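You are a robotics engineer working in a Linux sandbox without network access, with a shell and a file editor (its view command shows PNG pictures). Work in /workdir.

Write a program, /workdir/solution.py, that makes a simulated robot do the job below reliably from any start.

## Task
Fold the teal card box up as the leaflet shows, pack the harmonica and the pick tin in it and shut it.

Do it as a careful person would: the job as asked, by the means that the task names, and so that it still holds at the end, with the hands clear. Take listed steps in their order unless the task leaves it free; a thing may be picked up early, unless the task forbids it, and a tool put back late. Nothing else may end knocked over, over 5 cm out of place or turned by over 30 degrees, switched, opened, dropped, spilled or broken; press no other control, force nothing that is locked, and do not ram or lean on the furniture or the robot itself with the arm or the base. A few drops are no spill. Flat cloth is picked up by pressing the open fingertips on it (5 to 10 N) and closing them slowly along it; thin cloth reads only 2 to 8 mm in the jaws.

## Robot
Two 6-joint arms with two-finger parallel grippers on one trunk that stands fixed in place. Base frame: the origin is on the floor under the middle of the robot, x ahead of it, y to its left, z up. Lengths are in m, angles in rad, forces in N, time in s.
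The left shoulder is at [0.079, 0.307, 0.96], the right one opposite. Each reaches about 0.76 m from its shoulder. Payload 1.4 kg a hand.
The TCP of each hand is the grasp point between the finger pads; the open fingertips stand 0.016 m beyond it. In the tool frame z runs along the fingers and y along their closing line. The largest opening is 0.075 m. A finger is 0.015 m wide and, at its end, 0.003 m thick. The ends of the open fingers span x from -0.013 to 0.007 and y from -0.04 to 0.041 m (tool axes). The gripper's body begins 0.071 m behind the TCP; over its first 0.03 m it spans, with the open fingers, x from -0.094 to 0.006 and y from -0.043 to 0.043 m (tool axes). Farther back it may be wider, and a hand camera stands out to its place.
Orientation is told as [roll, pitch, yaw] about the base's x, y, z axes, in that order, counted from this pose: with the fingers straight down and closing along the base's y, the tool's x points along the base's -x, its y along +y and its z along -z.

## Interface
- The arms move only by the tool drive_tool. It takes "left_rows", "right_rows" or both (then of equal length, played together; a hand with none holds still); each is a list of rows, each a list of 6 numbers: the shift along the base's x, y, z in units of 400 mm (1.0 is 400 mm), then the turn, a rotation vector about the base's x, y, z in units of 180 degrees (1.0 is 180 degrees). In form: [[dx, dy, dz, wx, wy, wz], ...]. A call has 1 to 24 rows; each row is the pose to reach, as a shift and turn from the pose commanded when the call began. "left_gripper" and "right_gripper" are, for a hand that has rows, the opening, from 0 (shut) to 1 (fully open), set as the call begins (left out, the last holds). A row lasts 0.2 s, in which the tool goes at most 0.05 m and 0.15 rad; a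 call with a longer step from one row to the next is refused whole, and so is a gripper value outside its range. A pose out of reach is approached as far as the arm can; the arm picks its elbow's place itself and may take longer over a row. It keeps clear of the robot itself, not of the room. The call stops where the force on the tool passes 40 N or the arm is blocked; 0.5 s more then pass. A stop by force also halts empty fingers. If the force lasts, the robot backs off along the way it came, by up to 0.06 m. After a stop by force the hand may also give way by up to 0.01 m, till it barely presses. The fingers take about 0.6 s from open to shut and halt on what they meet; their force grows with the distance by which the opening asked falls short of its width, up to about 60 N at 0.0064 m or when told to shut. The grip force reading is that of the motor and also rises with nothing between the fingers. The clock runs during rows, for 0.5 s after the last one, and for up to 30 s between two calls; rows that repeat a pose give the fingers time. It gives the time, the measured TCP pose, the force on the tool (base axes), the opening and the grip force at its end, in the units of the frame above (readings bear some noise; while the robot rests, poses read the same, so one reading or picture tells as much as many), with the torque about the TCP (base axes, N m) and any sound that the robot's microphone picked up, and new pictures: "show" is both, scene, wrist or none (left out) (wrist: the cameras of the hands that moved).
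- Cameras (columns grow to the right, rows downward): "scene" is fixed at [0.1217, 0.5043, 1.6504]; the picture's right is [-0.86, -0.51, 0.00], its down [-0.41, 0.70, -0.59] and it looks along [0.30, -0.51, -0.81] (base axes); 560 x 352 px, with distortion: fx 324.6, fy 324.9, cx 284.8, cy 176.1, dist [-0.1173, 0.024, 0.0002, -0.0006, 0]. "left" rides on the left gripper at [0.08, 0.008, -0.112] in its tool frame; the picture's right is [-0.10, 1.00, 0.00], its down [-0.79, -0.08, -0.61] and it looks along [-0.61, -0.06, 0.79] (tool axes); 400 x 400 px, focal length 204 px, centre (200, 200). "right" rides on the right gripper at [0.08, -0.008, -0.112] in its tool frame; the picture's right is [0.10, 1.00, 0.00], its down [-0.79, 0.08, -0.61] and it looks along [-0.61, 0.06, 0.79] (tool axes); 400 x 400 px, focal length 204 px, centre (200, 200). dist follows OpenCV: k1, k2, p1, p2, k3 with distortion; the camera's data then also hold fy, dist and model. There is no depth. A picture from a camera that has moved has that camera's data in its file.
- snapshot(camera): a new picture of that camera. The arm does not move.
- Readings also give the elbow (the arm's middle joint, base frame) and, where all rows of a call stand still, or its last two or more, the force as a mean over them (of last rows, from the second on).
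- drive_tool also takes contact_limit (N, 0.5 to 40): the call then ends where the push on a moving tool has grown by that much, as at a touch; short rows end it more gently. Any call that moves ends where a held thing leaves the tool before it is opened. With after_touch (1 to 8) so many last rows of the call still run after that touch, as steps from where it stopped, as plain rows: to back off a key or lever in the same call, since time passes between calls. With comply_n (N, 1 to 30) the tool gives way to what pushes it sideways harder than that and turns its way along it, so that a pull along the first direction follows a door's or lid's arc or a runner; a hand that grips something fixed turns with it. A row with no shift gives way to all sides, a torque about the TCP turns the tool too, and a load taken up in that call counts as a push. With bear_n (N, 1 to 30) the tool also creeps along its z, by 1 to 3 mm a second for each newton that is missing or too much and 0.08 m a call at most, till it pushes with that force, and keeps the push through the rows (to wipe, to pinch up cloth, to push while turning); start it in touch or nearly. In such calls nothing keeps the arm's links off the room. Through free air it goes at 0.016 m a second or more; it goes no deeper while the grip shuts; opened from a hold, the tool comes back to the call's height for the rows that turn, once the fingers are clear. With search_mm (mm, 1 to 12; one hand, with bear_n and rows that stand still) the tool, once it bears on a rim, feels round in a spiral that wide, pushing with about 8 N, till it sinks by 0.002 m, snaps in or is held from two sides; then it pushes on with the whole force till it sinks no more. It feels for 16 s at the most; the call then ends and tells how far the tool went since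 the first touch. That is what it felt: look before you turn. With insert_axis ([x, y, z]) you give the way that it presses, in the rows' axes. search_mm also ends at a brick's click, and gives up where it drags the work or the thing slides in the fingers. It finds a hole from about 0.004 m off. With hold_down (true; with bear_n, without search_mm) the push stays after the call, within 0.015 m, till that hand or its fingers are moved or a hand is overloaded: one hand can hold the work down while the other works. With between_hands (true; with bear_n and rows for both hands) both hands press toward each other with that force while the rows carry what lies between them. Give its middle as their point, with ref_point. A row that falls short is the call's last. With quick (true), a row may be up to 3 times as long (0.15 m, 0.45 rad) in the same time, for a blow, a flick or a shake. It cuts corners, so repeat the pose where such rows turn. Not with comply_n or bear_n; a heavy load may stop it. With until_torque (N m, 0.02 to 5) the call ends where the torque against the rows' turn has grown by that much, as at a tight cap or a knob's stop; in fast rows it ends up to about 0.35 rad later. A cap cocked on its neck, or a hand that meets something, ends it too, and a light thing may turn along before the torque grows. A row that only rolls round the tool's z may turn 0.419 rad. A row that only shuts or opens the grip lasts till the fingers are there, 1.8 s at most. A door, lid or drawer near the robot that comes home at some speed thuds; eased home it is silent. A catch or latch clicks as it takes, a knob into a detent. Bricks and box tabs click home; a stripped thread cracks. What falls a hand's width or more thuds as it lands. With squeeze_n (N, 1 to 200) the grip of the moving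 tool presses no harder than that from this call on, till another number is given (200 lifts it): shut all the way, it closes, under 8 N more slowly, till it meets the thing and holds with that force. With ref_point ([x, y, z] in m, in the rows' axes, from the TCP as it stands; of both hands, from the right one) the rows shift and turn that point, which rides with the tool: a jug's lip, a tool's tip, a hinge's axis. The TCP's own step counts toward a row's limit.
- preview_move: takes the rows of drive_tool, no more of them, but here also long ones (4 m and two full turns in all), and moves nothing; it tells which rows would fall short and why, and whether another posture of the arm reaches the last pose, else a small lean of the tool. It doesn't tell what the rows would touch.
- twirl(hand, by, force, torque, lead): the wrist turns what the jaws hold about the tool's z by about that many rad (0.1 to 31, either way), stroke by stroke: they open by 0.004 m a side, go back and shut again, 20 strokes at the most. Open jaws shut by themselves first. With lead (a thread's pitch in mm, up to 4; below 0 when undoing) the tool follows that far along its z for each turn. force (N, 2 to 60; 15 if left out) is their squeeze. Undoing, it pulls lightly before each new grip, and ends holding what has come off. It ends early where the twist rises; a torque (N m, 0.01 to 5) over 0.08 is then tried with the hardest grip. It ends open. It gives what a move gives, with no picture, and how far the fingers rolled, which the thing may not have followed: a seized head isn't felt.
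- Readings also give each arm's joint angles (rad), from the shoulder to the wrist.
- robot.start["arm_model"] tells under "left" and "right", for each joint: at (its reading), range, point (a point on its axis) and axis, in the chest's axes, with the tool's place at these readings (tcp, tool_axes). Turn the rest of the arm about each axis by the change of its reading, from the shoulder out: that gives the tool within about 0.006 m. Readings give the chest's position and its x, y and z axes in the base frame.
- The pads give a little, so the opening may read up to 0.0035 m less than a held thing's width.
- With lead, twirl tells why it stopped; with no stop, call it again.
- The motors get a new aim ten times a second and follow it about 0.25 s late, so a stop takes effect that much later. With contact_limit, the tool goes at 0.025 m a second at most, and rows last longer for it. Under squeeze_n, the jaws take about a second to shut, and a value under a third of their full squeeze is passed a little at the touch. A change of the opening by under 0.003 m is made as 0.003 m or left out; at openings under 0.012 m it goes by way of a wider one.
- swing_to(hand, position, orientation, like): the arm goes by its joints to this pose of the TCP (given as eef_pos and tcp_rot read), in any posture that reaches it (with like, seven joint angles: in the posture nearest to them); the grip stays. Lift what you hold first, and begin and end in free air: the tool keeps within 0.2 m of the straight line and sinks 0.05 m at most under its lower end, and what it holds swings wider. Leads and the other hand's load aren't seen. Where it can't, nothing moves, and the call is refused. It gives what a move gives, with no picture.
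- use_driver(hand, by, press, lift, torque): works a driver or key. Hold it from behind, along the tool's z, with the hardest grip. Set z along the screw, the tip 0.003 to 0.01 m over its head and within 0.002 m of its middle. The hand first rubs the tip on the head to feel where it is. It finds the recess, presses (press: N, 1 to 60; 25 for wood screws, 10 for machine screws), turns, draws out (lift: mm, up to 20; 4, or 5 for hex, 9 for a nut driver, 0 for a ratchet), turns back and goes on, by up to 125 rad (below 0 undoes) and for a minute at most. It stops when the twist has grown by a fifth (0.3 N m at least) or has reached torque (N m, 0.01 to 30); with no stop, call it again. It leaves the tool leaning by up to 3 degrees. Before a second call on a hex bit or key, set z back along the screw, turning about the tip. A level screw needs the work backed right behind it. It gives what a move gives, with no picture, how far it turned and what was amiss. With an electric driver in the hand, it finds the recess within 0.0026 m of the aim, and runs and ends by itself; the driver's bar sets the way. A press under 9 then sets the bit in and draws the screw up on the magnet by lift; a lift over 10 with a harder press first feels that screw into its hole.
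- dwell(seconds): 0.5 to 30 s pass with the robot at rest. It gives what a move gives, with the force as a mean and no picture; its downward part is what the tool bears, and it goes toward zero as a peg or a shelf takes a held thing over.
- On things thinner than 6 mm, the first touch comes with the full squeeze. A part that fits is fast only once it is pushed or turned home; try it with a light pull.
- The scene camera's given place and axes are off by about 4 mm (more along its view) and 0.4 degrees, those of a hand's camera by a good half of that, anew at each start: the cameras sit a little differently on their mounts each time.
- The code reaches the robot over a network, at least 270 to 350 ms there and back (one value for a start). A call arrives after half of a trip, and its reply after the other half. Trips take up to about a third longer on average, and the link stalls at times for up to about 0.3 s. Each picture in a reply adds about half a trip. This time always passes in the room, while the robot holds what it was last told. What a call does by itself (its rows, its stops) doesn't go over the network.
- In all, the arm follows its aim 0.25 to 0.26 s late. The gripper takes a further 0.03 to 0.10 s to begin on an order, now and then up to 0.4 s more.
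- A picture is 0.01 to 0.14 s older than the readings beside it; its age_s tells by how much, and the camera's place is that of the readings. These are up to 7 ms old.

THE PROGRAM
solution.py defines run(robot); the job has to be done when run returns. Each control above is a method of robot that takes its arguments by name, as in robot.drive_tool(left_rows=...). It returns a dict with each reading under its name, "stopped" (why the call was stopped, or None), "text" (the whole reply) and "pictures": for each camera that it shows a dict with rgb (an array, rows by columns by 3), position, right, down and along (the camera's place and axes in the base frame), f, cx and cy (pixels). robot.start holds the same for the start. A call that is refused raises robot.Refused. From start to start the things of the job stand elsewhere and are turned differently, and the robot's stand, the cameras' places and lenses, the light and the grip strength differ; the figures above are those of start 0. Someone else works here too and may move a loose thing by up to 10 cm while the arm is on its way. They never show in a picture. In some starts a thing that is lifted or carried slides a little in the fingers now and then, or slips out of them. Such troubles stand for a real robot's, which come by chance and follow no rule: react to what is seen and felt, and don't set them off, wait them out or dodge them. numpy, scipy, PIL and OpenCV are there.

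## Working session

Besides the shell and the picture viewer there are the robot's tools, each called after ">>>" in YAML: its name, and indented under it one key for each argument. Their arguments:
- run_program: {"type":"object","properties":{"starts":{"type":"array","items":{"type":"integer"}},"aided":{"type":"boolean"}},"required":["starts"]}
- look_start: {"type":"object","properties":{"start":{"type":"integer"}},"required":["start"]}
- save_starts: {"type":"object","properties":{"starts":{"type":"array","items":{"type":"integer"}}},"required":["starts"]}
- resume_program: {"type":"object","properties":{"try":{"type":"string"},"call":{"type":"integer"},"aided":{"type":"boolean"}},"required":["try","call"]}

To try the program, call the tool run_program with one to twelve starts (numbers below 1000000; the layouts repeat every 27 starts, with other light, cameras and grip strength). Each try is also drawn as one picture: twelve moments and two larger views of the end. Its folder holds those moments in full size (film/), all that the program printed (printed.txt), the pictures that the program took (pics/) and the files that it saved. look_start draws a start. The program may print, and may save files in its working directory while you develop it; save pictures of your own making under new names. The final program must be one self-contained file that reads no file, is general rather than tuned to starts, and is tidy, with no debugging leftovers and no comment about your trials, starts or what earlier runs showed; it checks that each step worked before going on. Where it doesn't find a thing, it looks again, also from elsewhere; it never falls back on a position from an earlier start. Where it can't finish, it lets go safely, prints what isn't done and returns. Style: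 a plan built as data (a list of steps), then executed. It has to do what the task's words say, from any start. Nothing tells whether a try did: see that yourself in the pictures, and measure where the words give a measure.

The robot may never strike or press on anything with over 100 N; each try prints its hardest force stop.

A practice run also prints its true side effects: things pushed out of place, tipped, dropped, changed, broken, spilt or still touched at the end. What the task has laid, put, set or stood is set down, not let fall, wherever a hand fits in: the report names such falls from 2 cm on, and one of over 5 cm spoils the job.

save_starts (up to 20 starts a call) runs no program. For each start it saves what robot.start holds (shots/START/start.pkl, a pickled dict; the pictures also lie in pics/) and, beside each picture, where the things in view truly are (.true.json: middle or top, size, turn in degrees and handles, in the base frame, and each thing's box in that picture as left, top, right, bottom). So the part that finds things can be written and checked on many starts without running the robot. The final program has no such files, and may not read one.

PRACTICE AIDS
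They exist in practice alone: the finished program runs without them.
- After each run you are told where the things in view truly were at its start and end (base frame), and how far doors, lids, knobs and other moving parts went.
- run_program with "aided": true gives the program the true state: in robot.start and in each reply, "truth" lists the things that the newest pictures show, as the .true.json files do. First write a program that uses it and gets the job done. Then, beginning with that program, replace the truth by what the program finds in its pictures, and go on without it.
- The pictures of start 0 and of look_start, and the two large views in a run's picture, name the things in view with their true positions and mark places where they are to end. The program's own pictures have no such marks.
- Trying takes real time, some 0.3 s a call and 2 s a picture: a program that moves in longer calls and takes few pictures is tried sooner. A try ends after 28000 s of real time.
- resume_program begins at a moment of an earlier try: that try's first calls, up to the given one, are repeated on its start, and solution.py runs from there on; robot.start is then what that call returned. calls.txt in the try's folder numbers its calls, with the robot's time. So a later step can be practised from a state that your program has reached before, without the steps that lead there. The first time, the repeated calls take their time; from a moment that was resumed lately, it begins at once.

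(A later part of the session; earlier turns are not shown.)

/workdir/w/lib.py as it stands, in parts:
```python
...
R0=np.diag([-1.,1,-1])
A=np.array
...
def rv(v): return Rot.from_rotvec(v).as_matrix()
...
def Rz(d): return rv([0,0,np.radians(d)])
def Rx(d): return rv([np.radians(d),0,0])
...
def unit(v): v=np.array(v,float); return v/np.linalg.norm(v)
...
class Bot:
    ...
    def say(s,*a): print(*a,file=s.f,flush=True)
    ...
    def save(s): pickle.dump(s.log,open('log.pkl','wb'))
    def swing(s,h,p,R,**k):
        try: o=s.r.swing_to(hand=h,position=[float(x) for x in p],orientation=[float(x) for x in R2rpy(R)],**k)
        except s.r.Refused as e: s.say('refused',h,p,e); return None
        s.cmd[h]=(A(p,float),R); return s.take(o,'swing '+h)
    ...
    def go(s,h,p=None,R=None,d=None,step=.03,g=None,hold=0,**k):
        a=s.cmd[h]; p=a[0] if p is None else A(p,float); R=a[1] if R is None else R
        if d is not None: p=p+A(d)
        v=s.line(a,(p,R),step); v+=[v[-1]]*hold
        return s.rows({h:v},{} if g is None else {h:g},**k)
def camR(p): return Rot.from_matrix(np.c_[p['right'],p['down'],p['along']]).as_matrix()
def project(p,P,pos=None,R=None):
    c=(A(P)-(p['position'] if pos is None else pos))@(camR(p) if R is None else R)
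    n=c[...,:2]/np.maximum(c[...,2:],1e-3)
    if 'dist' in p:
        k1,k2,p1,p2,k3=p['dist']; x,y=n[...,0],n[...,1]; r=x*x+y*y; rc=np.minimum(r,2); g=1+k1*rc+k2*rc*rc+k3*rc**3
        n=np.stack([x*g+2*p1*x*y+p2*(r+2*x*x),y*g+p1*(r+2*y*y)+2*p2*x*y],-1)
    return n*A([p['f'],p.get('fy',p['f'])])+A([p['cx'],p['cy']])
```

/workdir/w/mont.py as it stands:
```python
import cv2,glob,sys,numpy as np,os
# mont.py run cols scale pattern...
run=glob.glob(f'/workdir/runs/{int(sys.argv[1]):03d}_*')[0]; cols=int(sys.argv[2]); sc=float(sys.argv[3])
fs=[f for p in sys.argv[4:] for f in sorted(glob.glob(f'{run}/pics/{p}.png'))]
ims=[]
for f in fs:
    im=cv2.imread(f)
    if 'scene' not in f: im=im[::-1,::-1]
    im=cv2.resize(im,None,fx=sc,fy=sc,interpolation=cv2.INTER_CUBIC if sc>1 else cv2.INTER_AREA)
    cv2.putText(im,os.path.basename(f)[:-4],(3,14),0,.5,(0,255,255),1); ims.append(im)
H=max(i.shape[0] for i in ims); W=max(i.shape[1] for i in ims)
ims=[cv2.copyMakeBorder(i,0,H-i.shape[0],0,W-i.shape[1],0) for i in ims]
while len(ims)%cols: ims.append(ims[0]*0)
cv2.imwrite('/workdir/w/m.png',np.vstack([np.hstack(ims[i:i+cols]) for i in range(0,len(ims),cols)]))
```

View /workdir/w/m.png

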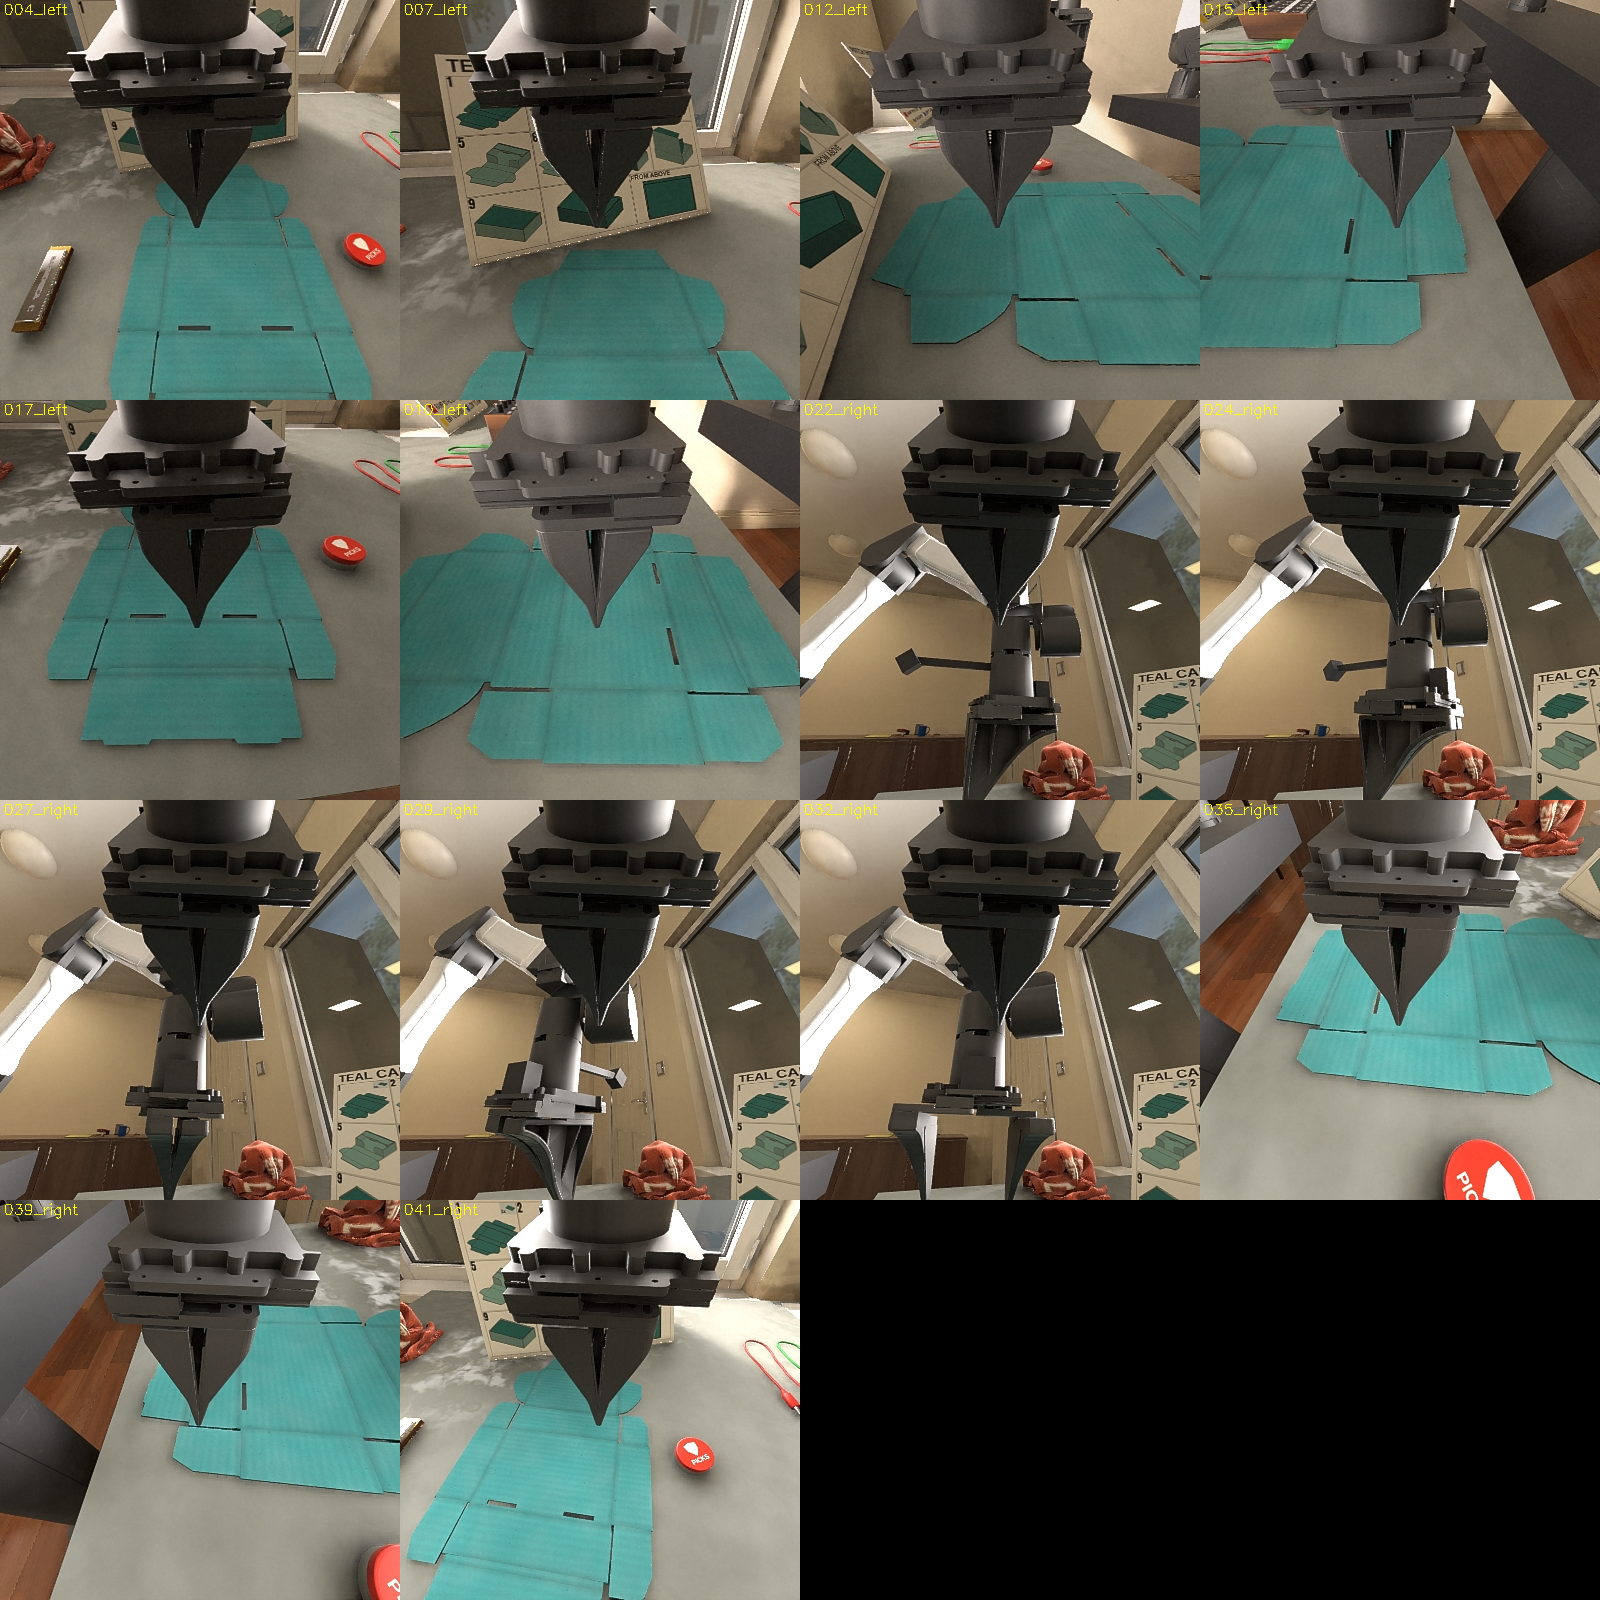

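```bash
cd /workdir; cat > w/c.py <<'E'
exec(open('w/lib.py').read())
from scipy.ndimage import map_coordinates
L=pickle.load(open('runs/006_start17/log.pkl','rb'))
P=[(c,p) for w,o,_ in L if w=='snap' for c,p in o['pictures'].items()]
Rb=Rz(-95); cb=A([.425,.057,.75])
def teal(rgb):
    f=rgb.astype('f4'); return ((f[...,1]+f[...,2])/2-f[...,0])/(f.sum(-1)/3+20)
half=[((0,-156.5),(82,-156.5)),((82,-154),(82,-114)),((92,-111.5),(120,-111.5)),((132,-98),(132,-56)),((134,-50),(134,50)),((132,56),(132,92)),((92,106.5),(118,106.5)),((115,165),(115,190)),((0,245),(65,245))]
pts=[];nn=[]
for a,b in half:
    a=A(a,float);b=A(b,float);n=int(np.linalg.norm(b-a)/3)
    for t in np.linspace(0,1,n):
        for m in (1,-1):
            d=unit(b-a); q=a+(b-a)*t; nr=A([d[1],-d[0]]); 
            if nr@(q-A([0,0]))<0: nr=-nr
            pts.append([q[0]*m,q[1],1.6]); nn.append([nr[0]*m,nr[1],0])
pts=A(pts)*1e-3@Rb.T+cb; nn=A(nn)@Rb.T
X,Y=np.meshgrid(np.arange(-150,150,.5),np.arange(260,-175,-.5))
W=np.stack([X,Y,X*0+1.6],-1)*1e-3@Rb.T+cb
T=[]
for i in (0,2,3,4,5,13):
    c,p=P[i]; t=cv2.GaussianBlur(teal(p['rgb']),(0,0),.7); x=np.zeros(6); R=camR(p)
    tip=p['position']+p['along']*.14
    def pose(x): r=rv(x[3:]); return tip+r@(p['position']-tip)+x[:3], r@R
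    for S in (25,15,8,4,3):
        uv=project(p,pts,*pose(x)); n=project(p,pts+nn*1e-3,*pose(x))-uv; tt=project(p,pts+np.cross([0,0,1],nn)*1e-3,*pose(x))-uv
        n2=np.c_[tt[:,1],-tt[:,0]]; n2/=np.linalg.norm(n2,axis=1)[:,None]; n2*=np.sign((n2*n).sum(1))[:,None]
        s=np.arange(-S,S+.1,.25); q=uv[:,None]+n2[:,None]*s[:,None]
        v=map_coordinates(t,[q[...,1]-.5,q[...,0]-.5],order=1,cval=np.nan); g=v[:,:-8]-v[:,8:]
        ok=np.isfinite(g).all(1); g=np.nan_to_num(g); k=g.argmax(1); ok&=g.max(1)>.2
        ok&=~((uv[:,1]>165)&(abs(uv[:,0]-200)<(uv[:,1]-150)*.8))
        tg=uv+n2*s[k+4][:,None]
        r=least_squares(lambda x:np.r_[((project(p,pts,*pose(x))-tg)*n2).sum(1)[ok],x[:3]/.005,x[3:]/.06],x,loss='soft_l1',f_scale=.7); x=r.x
    print(i,c,ok.sum(),x[:3]*1e3,np.degrees(x[3:]),np.median(abs(r.fun)))
    uv=(project(p,W,*pose(x))-.5).astype('f4')
    im=cv2.remap(p['rgb'][...,::-1].copy(),uv[...,0],uv[...,1],cv2.INTER_CUBIC)
    for x in (-134,-86.5,86.5,134): im[::6,int((x+150)*2)]=(0,255,255)
    for y in (-156.5,-110.5,-103.8,-56.5,56.5,103.6,206.8,245): im[int((260-y)*2),::6]=(0,255,255)
    T.append(im)
cv2.imwrite('w/m.png',np.vstack([np.hstack(T[:3]),np.hstack(T[3:])]))
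E
python3 w/c.py
```

```text
0 left 140 [-1.9273  0.8558 -2.1147] [-1.2227  1.104   0.8665] 0.24677305366518779
2 left 169 [-2.4057  5.4267 -6.851 ] [-1.2933  1.6528  1.1382] 0.586847608663389
3 left 149 [-3.7892  4.1391 -3.6066] [-1.4727  1.1159  0.9466] 0.2709213669059787
4 left 118 [-0.1109  6.4015 -3.4944] [-2.2103  3.8879  0.7252] 0.25438271358875625
5 left 176 [ 2.6442  1.1713 -2.9678] [-0.7628  0.7911  0.791 ] 0.17577004841667399
13 right 156 [  2.5208 -13.2258  -6.0376] [ 0.7166  3.8779 -2.921 ] 0.2613745510332185
```

View /workdir/w/m.png

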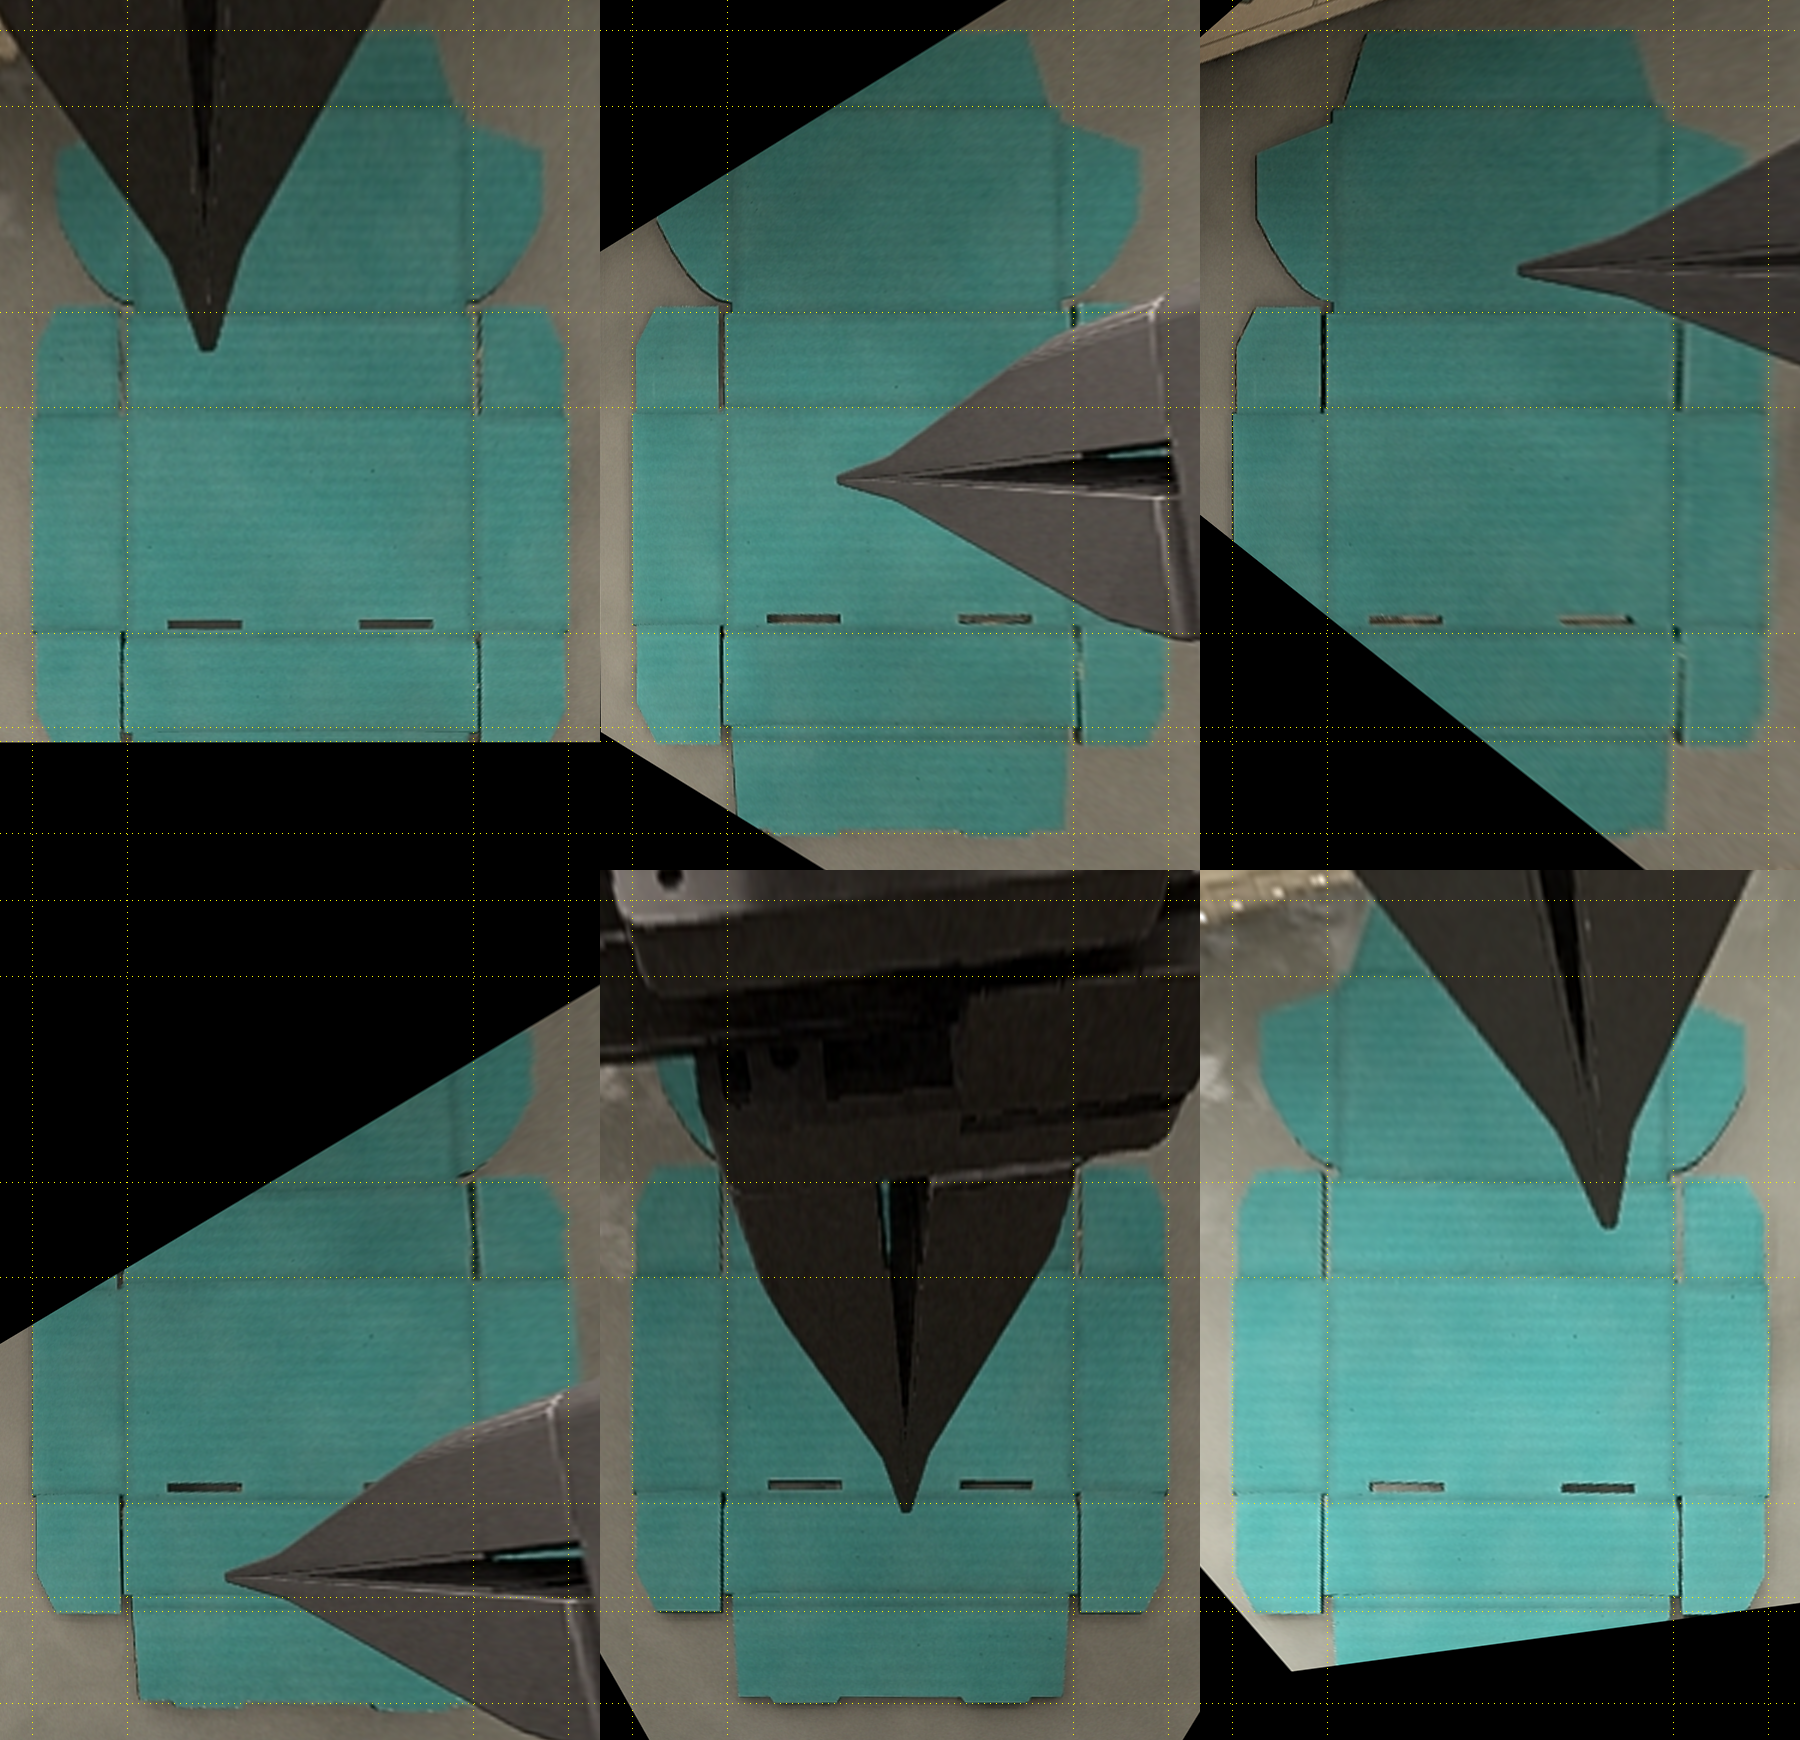

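```bash
cd /workdir; cat >> w/lib.py <<'E'
def angles(b,cam='scene'):
    o=b.r.snapshot(camera=cam); b.n+=1; b.log.append(('snap',{**b.o,**o},dict(b.cmd)))
    d={''.join(w[0] for w in t['name'].split()[3:]) if 'lid' not in t['name'] else t['name'][14:]:round(t['now']) for t in o.get('truth',[]) if 'now' in t}
    bx=[(t['centre'],t['yaw'],t['tilt']) for t in o.get('truth',[]) if t['name']=='teal card box']
    b.say(f'#{b.n} {cam}',d,*bx); return d
E
cat w/lib.py > solution.py; cat >> solution.py <<'E'
def run(robot):
    b=Bot(robot)
    Rb=Rz(-95); cb=A([.425,.057,.75])
    B=lambda x,y,z: cb+Rb@A([x,y,z])*1e-3
    b.go('left',g=.5); b.go('right',g=0)
    Rh=Rz(-5)@Rx(25)@R0; th=A([-.003,0,.016])
    b.swing('right',B(40,-10,60)-Rh@th,Rh)
    b.go('right',p=B(40,-10,15)-Rh@th)
    for z in range(9,-17,-4): b.go('right',p=B(40,-10,z)-Rh@th,hold=2)
    Rl=Rz(-5)@Rx(-25)@R0; t=A([-.003,.019,.016])
    b.swing('left',B(-148,0,60)-Rl@t,Rl)
    G=lambda x,z,**k: b.go('left',p=B(x,0,z)-Rl@t,step=.004,**k)
    for z in (15,8,5,2,-1,-4): G(-148,z,hold=2)
    angles(b,'left')
    for x in range(-144,-120,4): G(x,-3)
    angles(b,'left')
    for x,z in ((-124,2),(-124,7),(-123,12),(-121,17),(-116,20),(-105,22),(-95,25)):
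        G(x,z); angles(b,'left')
    b.save()
E
```

```text
(no output)
```

>>> run_program:
  starts: [17]
  aided: true

```text
start 17: the program ran to its end; ended at 49 s after 40 calls; force stops 0; side effects: gift box is still touched; picture: runs/007_start17/film.png
truly, at the start (base frame, m): teal card box middle [0.425, 0.057, 0.751], turned -95.0 degrees; harmonica middle [0.44, 0.288, 0.76], turned 178.0 degrees; teal card box inside top [0.427, 0.056, 0.753], turned -95.0 degrees; pick tin middle [0.453, -0.138, 0.759], turned -65.0 degrees; teal card box left front ear middle [0.353, 0.173, 0.751], turned to -0.0 degrees (shut 90.0, open 0.0); teal card box inner wall middle [0.292, 0.068, 0.751], turned to -0.0 degrees (shut 90.0, open 0.0); teal card box wall top middle [0.318, 0.066, 0.751], turned to -0.0 degrees (shut 90.0, open 0.0); teal card box front wall middle [0.345, 0.064, 0.751], turned to -0.0 degrees (shut 90.0, open 0.0); teal card box left side middle [0.435, 0.166, 0.751], turned to -0.0 degrees (shut 90.0, open 0.0); green plug middle [0.562, -0.424, 0.757], turned 90.0 degrees; teal card box right front ear middle [0.334, -0.046, 0.751], turned to -0.0 degrees (shut 90.0, open 0.0); green plug middle [0.562, -0.466, 0.757], turned 90.0 degrees; red plug middle [0.562, -0.383, 0.757], turned 90.0 degrees; teal card box left back ear middle [0.514, 0.159, 0.751], turned to 0.0 degrees (shut 90.0, open 0.0); red plug middle [0.562, -0.341, 0.757], turned 90.0 degrees; teal card box back wall middle [0.505, 0.05, 0.751], turned to -0.0 degrees (shut 90.0, open 0.0)
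truly, at the end (base frame, m): teal card box middle [0.426, 0.057, 0.751], turned -95.0 degrees; harmonica middle [0.44, 0.288, 0.76], turned 178.0 degrees; teal card box inside top [0.427, 0.057, 0.753], turned -95.0 degrees; pick tin middle [0.453, -0.138, 0.759], turned -65.0 degrees; teal card box left side middle [0.435, 0.167, 0.751], turned to 0.0 degrees (shut 90.0, open 0.0); teal card box right side middle [0.416, -0.052, 0.751], turned to 0.0 degrees (shut 90.0, open 0.0); teal card box front wall middle [0.346, 0.064, 0.751], turned to 0.0 degrees (shut 90.0, open 0.0); teal card box left front ear middle [0.353, 0.174, 0.752], turned to 0.0 degrees (shut 90.0, open 0.0); teal card box right front ear middle [0.334, -0.045, 0.752], turned to 0.0 degrees (shut 90.0, open 0.0); teal card box left back ear middle [0.515, 0.16, 0.752], turned to 0.0 degrees (shut 90.0, open 0.0); teal card box right back ear middle [0.496, -0.059, 0.751], turned to 0.0 degrees (shut 90.0, open 0.0); teal card box back wall middle [0.506, 0.05, 0.751], turned to 0.0 degrees (shut 90.0, open 0.0); teal card box wall top middle [0.319, 0.067, 0.752], turned to -0.0 degrees (shut 90.0, open 0.0); teal card box inner wall middle [0.293, 0.069, 0.752], turned to -0.0 degrees (shut 90.0, open 0.0); teal card box left lid wing middle [0.592, 0.142, 0.752], turned to -0.0 degrees (shut 90.0, open 0.0); teal card box right lid wing middle [0.574, -0.055, 0.751], turned to 0.0 degrees (shut 90.0, open 0.0)
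truly, parts that move: teal card box left front ear turns from 90 (shut) to 0 (open) degrees: -0 at the start, -0 to -0 on the way, 0 at the end; teal card box inner wall turns from 90 (shut) to 0 (open) degrees: -0 at the start, -0 to -0 on the way, -0 at the end; teal card box wall top turns from 90 (shut) to 0 (open) degrees: -0 at the start, -0 to -0 on the way, -0 at the end; teal card box front wall turns from 90 (shut) to 0 (open) degrees: -0 at the start, -0 to -0 on the way, 0 at the end; teal card box left side turns from 90 (shut) to 0 (open) degrees: -0 at the start, -0 to -0 on the way, 0 at the end; teal card box right front ear turns from 90 (shut) to 0 (open) degrees: -0 at the start, -0 to -0 on the way, 0 at the end; teal card box left back ear turns from 90 (shut) to 0 (open) degrees: 0 at the start, 0 to 0 on the way, 0 at the end; teal card box back wall turns from 90 (shut) to 0 (open) degrees: -0 at the start, -0 to -0 on the way, 0 at the end
```

```bash
cd /workdir; cat runs/007_start17/log.txt; python3 w/mont.py 7 3 1 '0[1-9][0-9]_left'
```

```text
#1 t=1.3 l [284.9,175.3,1021.6] e[0.1,0.0,0.0] 0.1d F[0.5,0.2,0.3] w38.0 
#2 t=2.8 r [280.5,-431.0,962.0] e[0.0,0.0,0.0] 0.1d F[0.6,0.0,-0.6] w0.0 
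#3 t=4.5 r [407.4,14.9,826.8] e[-0.6,3.4,2.3] 1.0d F[-4.4,-2.6,1.4] w0.0 
#4 t=5.8 r [407.4,13.0,783.1] e[-0.6,1.5,3.6] 0.3d F[-0.3,0.5,1.1] w0.0 
#5 t=7.3 r [406.8,12.3,776.6] e[-1.2,0.8,3.1] 0.3d F[-0.4,-0.1,0.4] w0.0 
#6 t=8.7 r [406.9,11.7,772.1] e[-1.1,0.2,2.6] 0.3d F[-0.5,0.1,-0.1] w0.0 
#7 t=10.3 r [407.5,12.0,770.2] e[-0.5,0.5,4.7] 0.2d F[-0.9,0.2,0.5] w0.0 
#8 t=11.7 r [407.5,12.0,769.6] e[-0.5,0.5,8.1] 0.2d F[-2.9,-1.1,2.8] w0.0 
#9 t=13.1 r [407.4,12.1,769.2] e[-0.6,0.6,11.7] 0.2d F[-2.6,-2.6,3.5] w0.0 
#10 t=14.6 r [406.6,12.5,768.8] e[-1.4,1.0,15.3] 0.7d F[-3.3,-2.2,6.0] w0.0 
#11 t=16.1 r [406.3,13.0,768.5] e[-1.7,1.5,19.0] 0.9d F[-4.3,-3.6,8.0] w0.0 
#12 t=17.6 l [434.4,195.0,831.4] e[0.4,0.7,-1.1] 0.4d F[-6.1,-0.7,-0.1] w38.0 
#13 t=21.2 l [434.0,193.9,789.7] e[0.0,-0.4,2.2] 0.3d F[-4.0,0.2,0.8] w38.0 
#14 t=23.0 l [434.5,194.5,783.6] e[0.5,0.2,3.1] 0.4d F[-1.2,-0.6,1.2] w38.0 
#15 t=24.5 l [435.4,194.3,781.3] e[1.4,0.0,3.8] 0.4d F[-0.1,-0.4,0.3] w38.0 
#16 t=25.9 l [434.8,194.5,777.3] e[0.8,0.2,2.8] 0.4d F[-1.1,0.2,0.5] w38.0 
#17 t=27.3 l [435.6,194.2,775.0] e[1.6,-0.1,3.5] 0.4d F[0.5,0.9,0.7] w38.0 
#18 t=28.8 l [436.0,194.2,772.2] e[2.0,-0.1,3.7] 0.4d F[1.3,-0.5,0.6] w38.0 
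#19 left {'ls': 0, 'rs': 0, 'lfe': 0, 'lbe': 0, 'fw': 0, 'rfe': 0, 'rbe': 0, 'bw': 0, 'wt': 0, 'iw': 0, 'left lid wing': 0, 'right lid wing': 0} ([0.426, 0.057, 0.751], -95.0, 0)
#20 t=30.5 l [434.6,191.9,770.9] e[0.9,1.6,1.4] 0.3d F[0.1,0.2,1.0] w38.0 
#21 t=31.5 l [434.3,189.3,771.0] e[1.0,3.0,1.5] 0.3d F[1.9,1.7,2.1] w38.0 
#22 t=32.5 l [434.3,185.2,771.4] e[1.3,2.9,1.9] 0.3d F[1.8,1.2,0.5] w38.0 
#23 t=33.6 l [433.8,180.8,770.9] e[1.2,2.5,1.4] 0.4d F[-6.2,0.1,1.2] w38.0 
#24 t=34.8 l [433.7,177.4,771.3] e[1.4,3.0,1.8] 0.4d F[1.4,1.7,1.6] w38.0 
#25 t=35.9 l [433.9,175.9,771.2] e[2.0,5.5,1.7] 0.5d F[0.0,2.3,0.6] w38.1 
#26 left {'ls': 0, 'rs': 0, 'lfe': 0, 'lbe': 0, 'fw': 0, 'rfe': 0, 'rbe': 0, 'bw': 0, 'wt': 0, 'iw': 0, 'left lid wing': 0, 'right lid wing': 0} ([0.426, 0.057, 0.751], -95.0, 0)
#27 t=37.6 l [433.6,175.9,771.5] e[1.7,5.5,-3.0] 0.6d F[0.3,2.7,-0.2] w38.1 
#28 left {'ls': 0, 'rs': 0, 'lfe': 0, 'lbe': 0, 'fw': 0, 'rfe': 0, 'rbe': 0, 'bw': 0, 'wt': 0, 'iw': 0, 'left lid wing': 0, 'right lid wing': 0} ([0.426, 0.057, 0.751], -95.0, 0)
#29 t=39.4 l [431.5,173.7,774.9] e[-0.4,3.3,-4.6] 0.7d F[0.9,0.5,-1.7] w38.0 
#30 left {'ls': 0, 'rs': 0, 'lfe': 0, 'lbe': 0, 'fw': 0, 'rfe': 0, 'rbe': 0, 'bw': 0, 'wt': 0, 'iw': 0, 'left lid wing': 0, 'right lid wing': 0} ([0.426, 0.057, 0.751], -95.0, 0)
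#31 t=41.2 l [430.9,171.1,779.3] e[-0.9,1.7,-5.2] 0.7d F[3.2,-0.1,-2.1] w38.0 
#32 left {'ls': 0, 'rs': 0, 'lfe': 0, 'lbe': 0, 'fw': 0, 'rfe': 0, 'rbe': 0, 'bw': 0, 'wt': 0, 'iw': 0, 'left lid wing': 0, 'right lid wing': 0} ([0.426, 0.057, 0.751], -95.0, 0)
#33 t=42.9 l [431.0,169.3,784.7] e[-0.6,1.9,-4.8] 0.7d F[0.8,0.0,-0.6] w38.0 
#34 left {'ls': 0, 'rs': 0, 'lfe': 0, 'fw': 0, 'lbe': 0, 'rfe': 0, 'rbe': 0, 'bw': 0, 'wt': 0, 'iw': 0, 'left lid wing': 0, 'right lid wing': 0} ([0.426, 0.057, 0.751], -95.0, 0)
#35 t=44.6 l [429.8,164.8,787.6] e[-1.4,2.4,-4.9] 0.7d F[0.2,0.6,0.2] w38.0 
#36 left {'ls': 0, 'rs': 0, 'lfe': 0, 'fw': 0, 'rfe': 0, 'lbe': 0, 'rbe': 0, 'bw': 0, 'wt': 0, 'iw': 0, 'left lid wing': 0, 'right lid wing': 0} ([0.426, 0.057, 0.751], -95.0, 0)
#37 t=46.5 l [429.4,153.8,790.7] e[-0.9,2.4,-3.8] 0.7d F[0.1,-0.1,0.1] w38.0 
#38 left {'ls': 0, 'rs': 0, 'lfe': 0, 'fw': 0, 'rfe': 0, 'lbe': 0, 'rbe': 0, 'bw': 0, 'wt': 0, 'iw': 0, 'left lid wing': 0, 'right lid wing': 0} ([0.426, 0.057, 0.751], -95.0, 0)
#39 t=48.4 l [427.5,143.6,793.6] e[-1.9,2.1,-3.9] 0.8d F[0.5,0.2,-1.1] w38.0 
#40 left {'ls': 0, 'rs': 0, 'fw': 0, 'lfe': 0, 'rfe': 0, 'lbe': 0, 'rbe': 0, 'bw': 0, 'wt': 0, 'iw': 0, 'left lid wing': 0, 'right lid wing': 0} ([0.426, 0.057, 0.751], -95.0, 0)
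```

```bash
cd /workdir; python3 - <<'E'
s=open('w/lib.py').read()
s=s.replace("def angles(b,cam='scene'):","def angles(b,cam='scene',only=None):").replace("    b.say(f'#{b.n} {cam}',d,*bx); return d","    b.say(f'#{b.n} {cam}',' '.join(f'{k}={v}' for k,v in d.items() if v or k==only),*bx); return d")
s=s.replace(" if 'lid' not in t['name'] else t['name'][14:]","")
open('w/lib.py','w').write(s)
E
cat w/lib.py > solution.py; cat >> solution.py <<'E'
def run(robot):
    b=Bot(robot)
    Rb=Rz(-95); cb=A([.425,.057,.75])
    B=lambda x,y,z: cb+Rb@A([x,y,z])*1e-3
    b.go('left',g=.5); b.go('right',g=0)
    Rh=Rz(-5)@Rx(25)@R0; th=A([-.003,0,.016])
    b.swing('right',B(40,-10,60)-Rh@th,Rh)
    b.go('right',p=B(40,-10,-30)-Rh@th,step=.01)
    t=A([-.003,.019,.016])
    for lean,over in ((25,15),(45,15),(10,15),(25,25),(60,15)):
        b.say('lean',lean,over)
        Rl=Rz(-5)@Rx(-lean)@R0
        b.swing('left',B(-148,0,50)-Rl@t,Rl)
        G=lambda x,z,step=.004,**k: b.go('left',p=B(x,0,z)-Rl@t,step=step,**k)
        G(-146,-12,.01)
        x=-130+over
        G(x,-9)
        G(x,4); angles(b,'left','ls')
        G(x+1,14); a=angles(b,'left','ls')
        if a.get('ls',0)>3:
            for x,z in ((x+4,20),(-100,22),(-90,25),(-80,28)):
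                G(x,z); angles(b,'left','ls')
            G(-150,40,.01); angles(b,'left','ls')
            break
        G(-140,50,.02)
    b.save()
E
```

```text
(no output)
```

>>> run_program:
  starts: [17]
  aided: true

```text
start 17: the program ran to its end; ended at 51 s after 37 calls; force stops 0; side effects: gift box is still touched; picture: runs/008_start17/film.png
truly, at the start (base frame, m): teal card box middle [0.425, 0.057, 0.751], turned -95.0 degrees; harmonica middle [0.44, 0.288, 0.76], turned 178.0 degrees; teal card box inside top [0.427, 0.056, 0.753], turned -95.0 degrees; pick tin middle [0.453, -0.138, 0.759], turned -65.0 degrees; teal card box left front ear middle [0.353, 0.173, 0.751], turned to -0.0 degrees (shut 90.0, open 0.0); teal card box inner wall middle [0.292, 0.068, 0.751], turned to -0.0 degrees (shut 90.0, open 0.0); teal card box wall top middle [0.318, 0.066, 0.751], turned to -0.0 degrees (shut 90.0, open 0.0); teal card box front wall middle [0.345, 0.064, 0.751], turned to -0.0 degrees (shut 90.0, open 0.0); teal card box left side middle [0.435, 0.166, 0.751], turned to -0.0 degrees (shut 90.0, open 0.0); green plug middle [0.562, -0.424, 0.757], turned 90.0 degrees; teal card box right front ear middle [0.334, -0.046, 0.751], turned to -0.0 degrees (shut 90.0, open 0.0); green plug middle [0.562, -0.466, 0.757], turned 90.0 degrees; red plug middle [0.562, -0.383, 0.757], turned 90.0 degrees; teal card box left back ear middle [0.514, 0.159, 0.751], turned to 0.0 degrees (shut 90.0, open 0.0); red plug middle [0.562, -0.341, 0.757], turned 90.0 degrees; teal card box back wall middle [0.505, 0.05, 0.751], turned to -0.0 degrees (shut 90.0, open 0.0)
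truly, at the end (base frame, m): teal card box middle [0.427, 0.06, 0.751], turned -95.0 degrees; harmonica middle [0.44, 0.288, 0.76], turned 178.0 degrees; teal card box inside top [0.428, 0.06, 0.753], turned -95.0 degrees; pick tin middle [0.453, -0.138, 0.759], turned -65.0 degrees; teal card box right side middle [0.417, -0.05, 0.752], turned to 0.0 degrees (shut 90.0, open 0.0); teal card box left side middle [0.436, 0.17, 0.752], turned to 0.0 degrees (shut 90.0, open 0.0); teal card box front wall middle [0.347, 0.067, 0.752], turned to 0.0 degrees (shut 90.0, open 0.0); teal card box right front ear middle [0.335, -0.043, 0.752], turned to 0.0 degrees (shut 90.0, open 0.0); teal card box left front ear middle [0.354, 0.176, 0.752], turned to 0.0 degrees (shut 90.0, open 0.0); teal card box left back ear middle [0.515, 0.162, 0.752], turned to 0.1 degrees (shut 90.0, open 0.0); teal card box right back ear middle [0.496, -0.057, 0.752], turned to 0.0 degrees (shut 90.0, open 0.0); teal card box back wall middle [0.507, 0.053, 0.751], turned to 0.0 degrees (shut 90.0, open 0.0); teal card box wall top middle [0.32, 0.069, 0.752], turned to -0.0 degrees (shut 90.0, open 0.0); teal card box inner wall middle [0.293, 0.071, 0.752], turned to -0.0 degrees (shut 90.0, open 0.0); teal card box right lid wing middle [0.575, -0.052, 0.751], turned to 0.0 degrees (shut 90.0, open 0.0); teal card box lid middle [0.581, 0.046, 0.752], turned to -0.0 degrees (shut 90.0, open 0.0)
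truly, parts that move: teal card box left front ear turns from 90 (shut) to 0 (open) degrees: -0 at the start, -0 to -0 on the way, 0 at the end; teal card box inner wall turns from 90 (shut) to 0 (open) degrees: -0 at the start, -0 to -0 on the way, -0 at the end; teal card box wall top turns from 90 (shut) to 0 (open) degrees: -0 at the start, -0 to -0 on the way, -0 at the end; teal card box front wall turns from 90 (shut) to 0 (open) degrees: -0 at the start, -0 to -0 on the way, 0 at the end; teal card box left side turns from 90 (shut) to 0 (open) degrees: -0 at the start, -0 to 5.7 on the way, 0 at the end; teal card box right front ear turns from 90 (shut) to 0 (open) degrees: -0 at the start, -0 to -0 on the way, 0 at the end; teal card box left back ear turns from 90 (shut) to 0 (open) degrees: 0 at the start, 0 to 0.1 on the way, 0.1 at the end; teal card box back wall turns from 90 (shut) to 0 (open) degrees: -0 at the start, -0 to -0 on the way, 0 at the end
```

```bash
cd /workdir; cat runs/008_start17/log.txt; python3 w/mont.py 8 4 1 '0[0-9][1-9]_left'
```

```text
#1 t=1.1 l [284.9,175.3,1021.6] e[0.1,0.0,0.0] 0.1d F[0.5,0.2,0.3] w38.0 
#2 t=2.6 r [280.5,-431.0,962.0] e[0.0,0.0,0.0] 0.1d F[0.6,0.0,-0.6] w0.0 
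#3 t=4.3 r [407.4,14.5,827.6] e[-0.6,3.0,3.1] 0.8d F[-4.8,-2.7,1.3] w0.0 
#4 t=7.1 r [407.8,14.6,766.7] e[-0.2,3.1,32.2] 2.3d F[-4.7,-5.2,12.3] w0.0 
lean 25 15
#5 t=8.6 l [434.0,195.0,819.8] e[0.0,0.7,-2.7] 0.5d F[-2.0,1.0,1.3] w38.0 
#6 t=10.8 l [435.7,195.1,770.0] e[1.9,2.8,9.5] 0.5d F[-1.6,0.1,6.8] w38.0 
#7 t=13.4 l [436.8,175.1,770.7] e[5.7,13.7,7.2] 2.5d F[-0.2,2.8,5.1] w38.2 
#8 t=15.1 l [436.4,175.1,771.6] e[5.3,13.7,-4.9] 2.5d F[0.6,2.9,-1.4] w38.3 
#9 left ls=0 ([0.426, 0.058, 0.751], -95.0, 0)
#10 t=17.0 l [432.4,166.2,779.9] e[1.4,5.8,-6.6] 1.4d F[0.1,0.1,-0.2] w38.0 
#11 left ls=1 ([0.426, 0.058, 0.751], -95.0, 0)
#12 t=19.0 l [431.4,186.3,817.5] e[-1.9,-0.0,-5.0] 1.0d F[1.2,-0.2,-0.5] w38.0 
lean 45 15
#13 t=20.2 l [435.4,202.5,825.1] e[0.7,-0.1,0.4] 0.3d F[-5.2,-1.7,1.3] w38.0 
#14 t=22.5 l [436.2,201.6,771.4] e[1.6,1.0,8.7] 0.4d F[-3.0,0.8,5.0] w37.8 
#15 t=25.0 l [439.7,183.5,772.0] e[7.9,13.8,6.3] 1.8d F[2.1,6.1,3.5] w38.1 
#16 t=26.6 l [436.3,183.6,773.0] e[4.5,13.9,-5.7] 2.4d F[-3.0,2.6,1.3] w38.2 
#17 left ls=1 ([0.426, 0.059, 0.751], -95.0, 0)
#18 t=28.5 l [431.1,171.1,782.7] e[-0.7,2.4,-6.0] 1.1d F[1.1,-0.4,-0.8] w38.0 
#19 left ls=0 ([0.426, 0.059, 0.751], -95.0, 0)
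#20 t=30.4 l [430.9,194.6,819.3] e[-3.1,-0.0,-5.4] 1.1d F[-5.5,-1.4,-0.2] w38.0 
lean 10 15
#21 t=31.7 l [432.4,188.4,817.1] e[-1.1,-0.4,-2.0] 0.5d F[3.6,-1.2,-1.5] w38.0 
#22 t=33.9 l [434.8,187.0,767.6] e[1.5,0.2,10.5] 0.5d F[-0.3,0.4,6.9] w38.0 
#23 t=36.4 l [433.7,173.8,767.6] e[3.1,17.8,7.5] 3.0d F[0.0,4.2,4.8] w38.3 
#24 t=38.1 l [432.5,170.5,769.1] e[1.9,14.5,-4.0] 2.8d F[-0.1,3.2,-0.4] w38.3 
#25 left ls=1 ([0.426, 0.059, 0.751], -95.0, 0)
#26 t=40.0 l [432.1,170.6,773.9] e[1.5,15.6,-9.2] 2.8d F[2.4,2.9,-2.5] w38.2 
#27 left ls=6 ([0.426, 0.059, 0.751], -95.0, 0)
#28 t=41.9 l [429.0,155.9,784.6] e[-1.3,3.9,-4.5] 1.2d F[-0.8,0.2,-1.5] w38.0 
#29 left ls=0 ([0.426, 0.059, 0.751], -95.0, 0)
#30 t=43.8 l [429.2,145.0,788.9] e[-0.1,4.0,-2.2] 0.9d F[-4.9,2.3,0.0] w38.0 
#31 left ls=0 ([0.426, 0.06, 0.751], -95.0, 0)
#32 t=45.7 l [430.1,135.1,793.5] e[1.6,4.1,-0.6] 0.8d F[0.0,0.8,-1.1] w38.0 
#33 left ls=0 ([0.426, 0.06, 0.751], -95.0, 0)
#34 t=47.7 l [430.0,123.5,797.6] e[2.4,2.4,0.5] 0.9d F[-1.7,1.0,-0.3] w38.0 
#35 left ls=0 ([0.427, 0.06, 0.751], -95.0, 0)
#36 t=50.7 l [432.1,192.2,805.1] e[-1.6,1.4,-4.0] 0.7d F[1.0,-0.4,-1.0] w38.0 
#37 left ls=0 ([0.427, 0.06, 0.751], -95.0, 0)
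```

```bash
cd /workdir; cat w/lib.py > solution.py; cat >> solution.py <<'E'
def run(robot):
    b=Bot(robot)
    Rb=Rz(-95); cb=A([.425,.057,.75])
    B=lambda x,y,z: cb+Rb@A([x,y,z])*1e-3
    b.go('left',g=.5); b.go('right',g=0)
    Rh=Rz(-5)@Rx(25)@R0; th=A([-.003,0,.016])
    b.swing('right',B(40,-10,60)-Rh@th,Rh)
    b.go('right',p=B(40,-10,-35)-Rh@th,step=.01)
    t=A([-.003,.019,.016])
    for lean,over in ((15,30),(5,30),(25,35)):
        b.say('lean',lean,over)
        Rl=Rz(-5)@Rx(-lean)@R0
        b.swing('left',B(-148,0,50)-Rl@t,Rl)
        G=lambda x,z,step=.004,**k: b.go('left',p=B(x,0,z)-Rl@t,step=step,**k)
        G(-146,-10,.01)
        x=-130+over
        G(x,-7)
        G(x,8); angles(b,'left','ls')
        G(x+1,16); a=angles(b,'left','ls')
        if a.get('ls',0)>3:
            for x,z in ((x+2,22),(x+4,28),(x+8,32),(x+14,34),(x+22,30),(x+30,25)):
                G(x,z); a=angles(b,'left','ls')
                if a.get('ls',0)<2: break
            else:
                G(-150,40,.01); angles(b,'left','ls')
                break
        G(-140,50,.02)
    b.save()
E
```

```text
(no output)
```

>>> run_program:
  starts: [17]
  aided: true

```text
start 17: the program ran to its end; ended at 54 s after 38 calls; force stops 0; side effects: gift box is still touched; picture: runs/009_start17/film.png
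truly, at the start (base frame, m): teal card box middle [0.425, 0.057, 0.751], turned -95.0 degrees; harmonica middle [0.44, 0.288, 0.76], turned 178.0 degrees; teal card box inside top [0.427, 0.056, 0.753], turned -95.0 degrees; pick tin middle [0.453, -0.138, 0.759], turned -65.0 degrees; teal card box left front ear middle [0.353, 0.173, 0.751], turned to -0.0 degrees (shut 90.0, open 0.0); teal card box inner wall middle [0.292, 0.068, 0.751], turned to -0.0 degrees (shut 90.0, open 0.0); teal card box wall top middle [0.318, 0.066, 0.751], turned to -0.0 degrees (shut 90.0, open 0.0); teal card box front wall middle [0.345, 0.064, 0.751], turned to -0.0 degrees (shut 90.0, open 0.0); teal card box left side middle [0.435, 0.166, 0.751], turned to -0.0 degrees (shut 90.0, open 0.0); green plug middle [0.562, -0.424, 0.757], turned 90.0 degrees; teal card box right front ear middle [0.334, -0.046, 0.751], turned to -0.0 degrees (shut 90.0, open 0.0); green plug middle [0.562, -0.466, 0.757], turned 90.0 degrees; red plug middle [0.562, -0.383, 0.757], turned 90.0 degrees; teal card box left back ear middle [0.514, 0.159, 0.751], turned to 0.0 degrees (shut 90.0, open 0.0); red plug middle [0.562, -0.341, 0.757], turned 90.0 degrees; teal card box back wall middle [0.505, 0.05, 0.751], turned to -0.0 degrees (shut 90.0, open 0.0)
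truly, at the end (base frame, m): teal card box middle [0.427, 0.06, 0.751], turned -95.0 degrees; harmonica middle [0.44, 0.288, 0.76], turned 178.0 degrees; teal card box inside top [0.429, 0.06, 0.753], turned -95.0 degrees; pick tin middle [0.453, -0.138, 0.759], turned -65.0 degrees; teal card box right side middle [0.418, -0.049, 0.752], turned to 0.1 degrees (shut 90.0, open 0.0); teal card box left side middle [0.437, 0.17, 0.751], turned to 0.0 degrees (shut 90.0, open 0.0); teal card box front wall middle [0.347, 0.067, 0.752], turned to 0.0 degrees (shut 90.0, open 0.0); teal card box right front ear middle [0.336, -0.042, 0.752], turned to 0.0 degrees (shut 90.0, open 0.0); teal card box left front ear middle [0.354, 0.177, 0.752], turned to 0.0 degrees (shut 90.0, open 0.0); teal card box right back ear middle [0.497, -0.056, 0.752], turned to 0.1 degrees (shut 90.0, open 0.0); teal card box back wall middle [0.507, 0.053, 0.751], turned to 0.0 degrees (shut 90.0, open 0.0); teal card box left back ear middle [0.516, 0.163, 0.752], turned to 0.1 degrees (shut 90.0, open 0.0); teal card box wall top middle [0.32, 0.07, 0.752], turned to -0.0 degrees (shut 90.0, open 0.0); teal card box inner wall middle [0.294, 0.072, 0.752], turned to -0.0 degrees (shut 90.0, open 0.0); teal card box right lid wing middle [0.576, -0.052, 0.752], turned to 0.0 degrees (shut 90.0, open 0.0); teal card box lid middle [0.582, 0.047, 0.752], turned to -0.0 degrees (shut 90.0, open 0.0)
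truly, parts that move: teal card box left front ear turns from 90 (shut) to 0 (open) degrees: -0 at the start, -0 to -0 on the way, 0 at the end; teal card box inner wall turns from 90 (shut) to 0 (open) degrees: -0 at the start, -0 to -0 on the way, -0 at the end; teal card box wall top turns from 90 (shut) to 0 (open) degrees: -0 at the start, -0 to -0 on the way, -0 at the end; teal card box front wall turns from 90 (shut) to 0 (open) degrees: -0 at the start, -0 to -0 on the way, 0 at the end; teal card box left side turns from 90 (shut) to 0 (open) degrees: -0 at the start, -0 to 12 on the way, 0 at the end; teal card box right front ear turns from 90 (shut) to 0 (open) degrees: -0 at the start, -0 to -0 on the way, 0 at the end; teal card box left back ear turns from 90 (shut) to 0 (open) degrees: 0 at the start, 0 to 0.1 on the way, 0.1 at the end; teal card box back wall turns from 90 (shut) to 0 (open) degrees: -0 at the start, -0 to 0.1 on the way, 0 at the end
```

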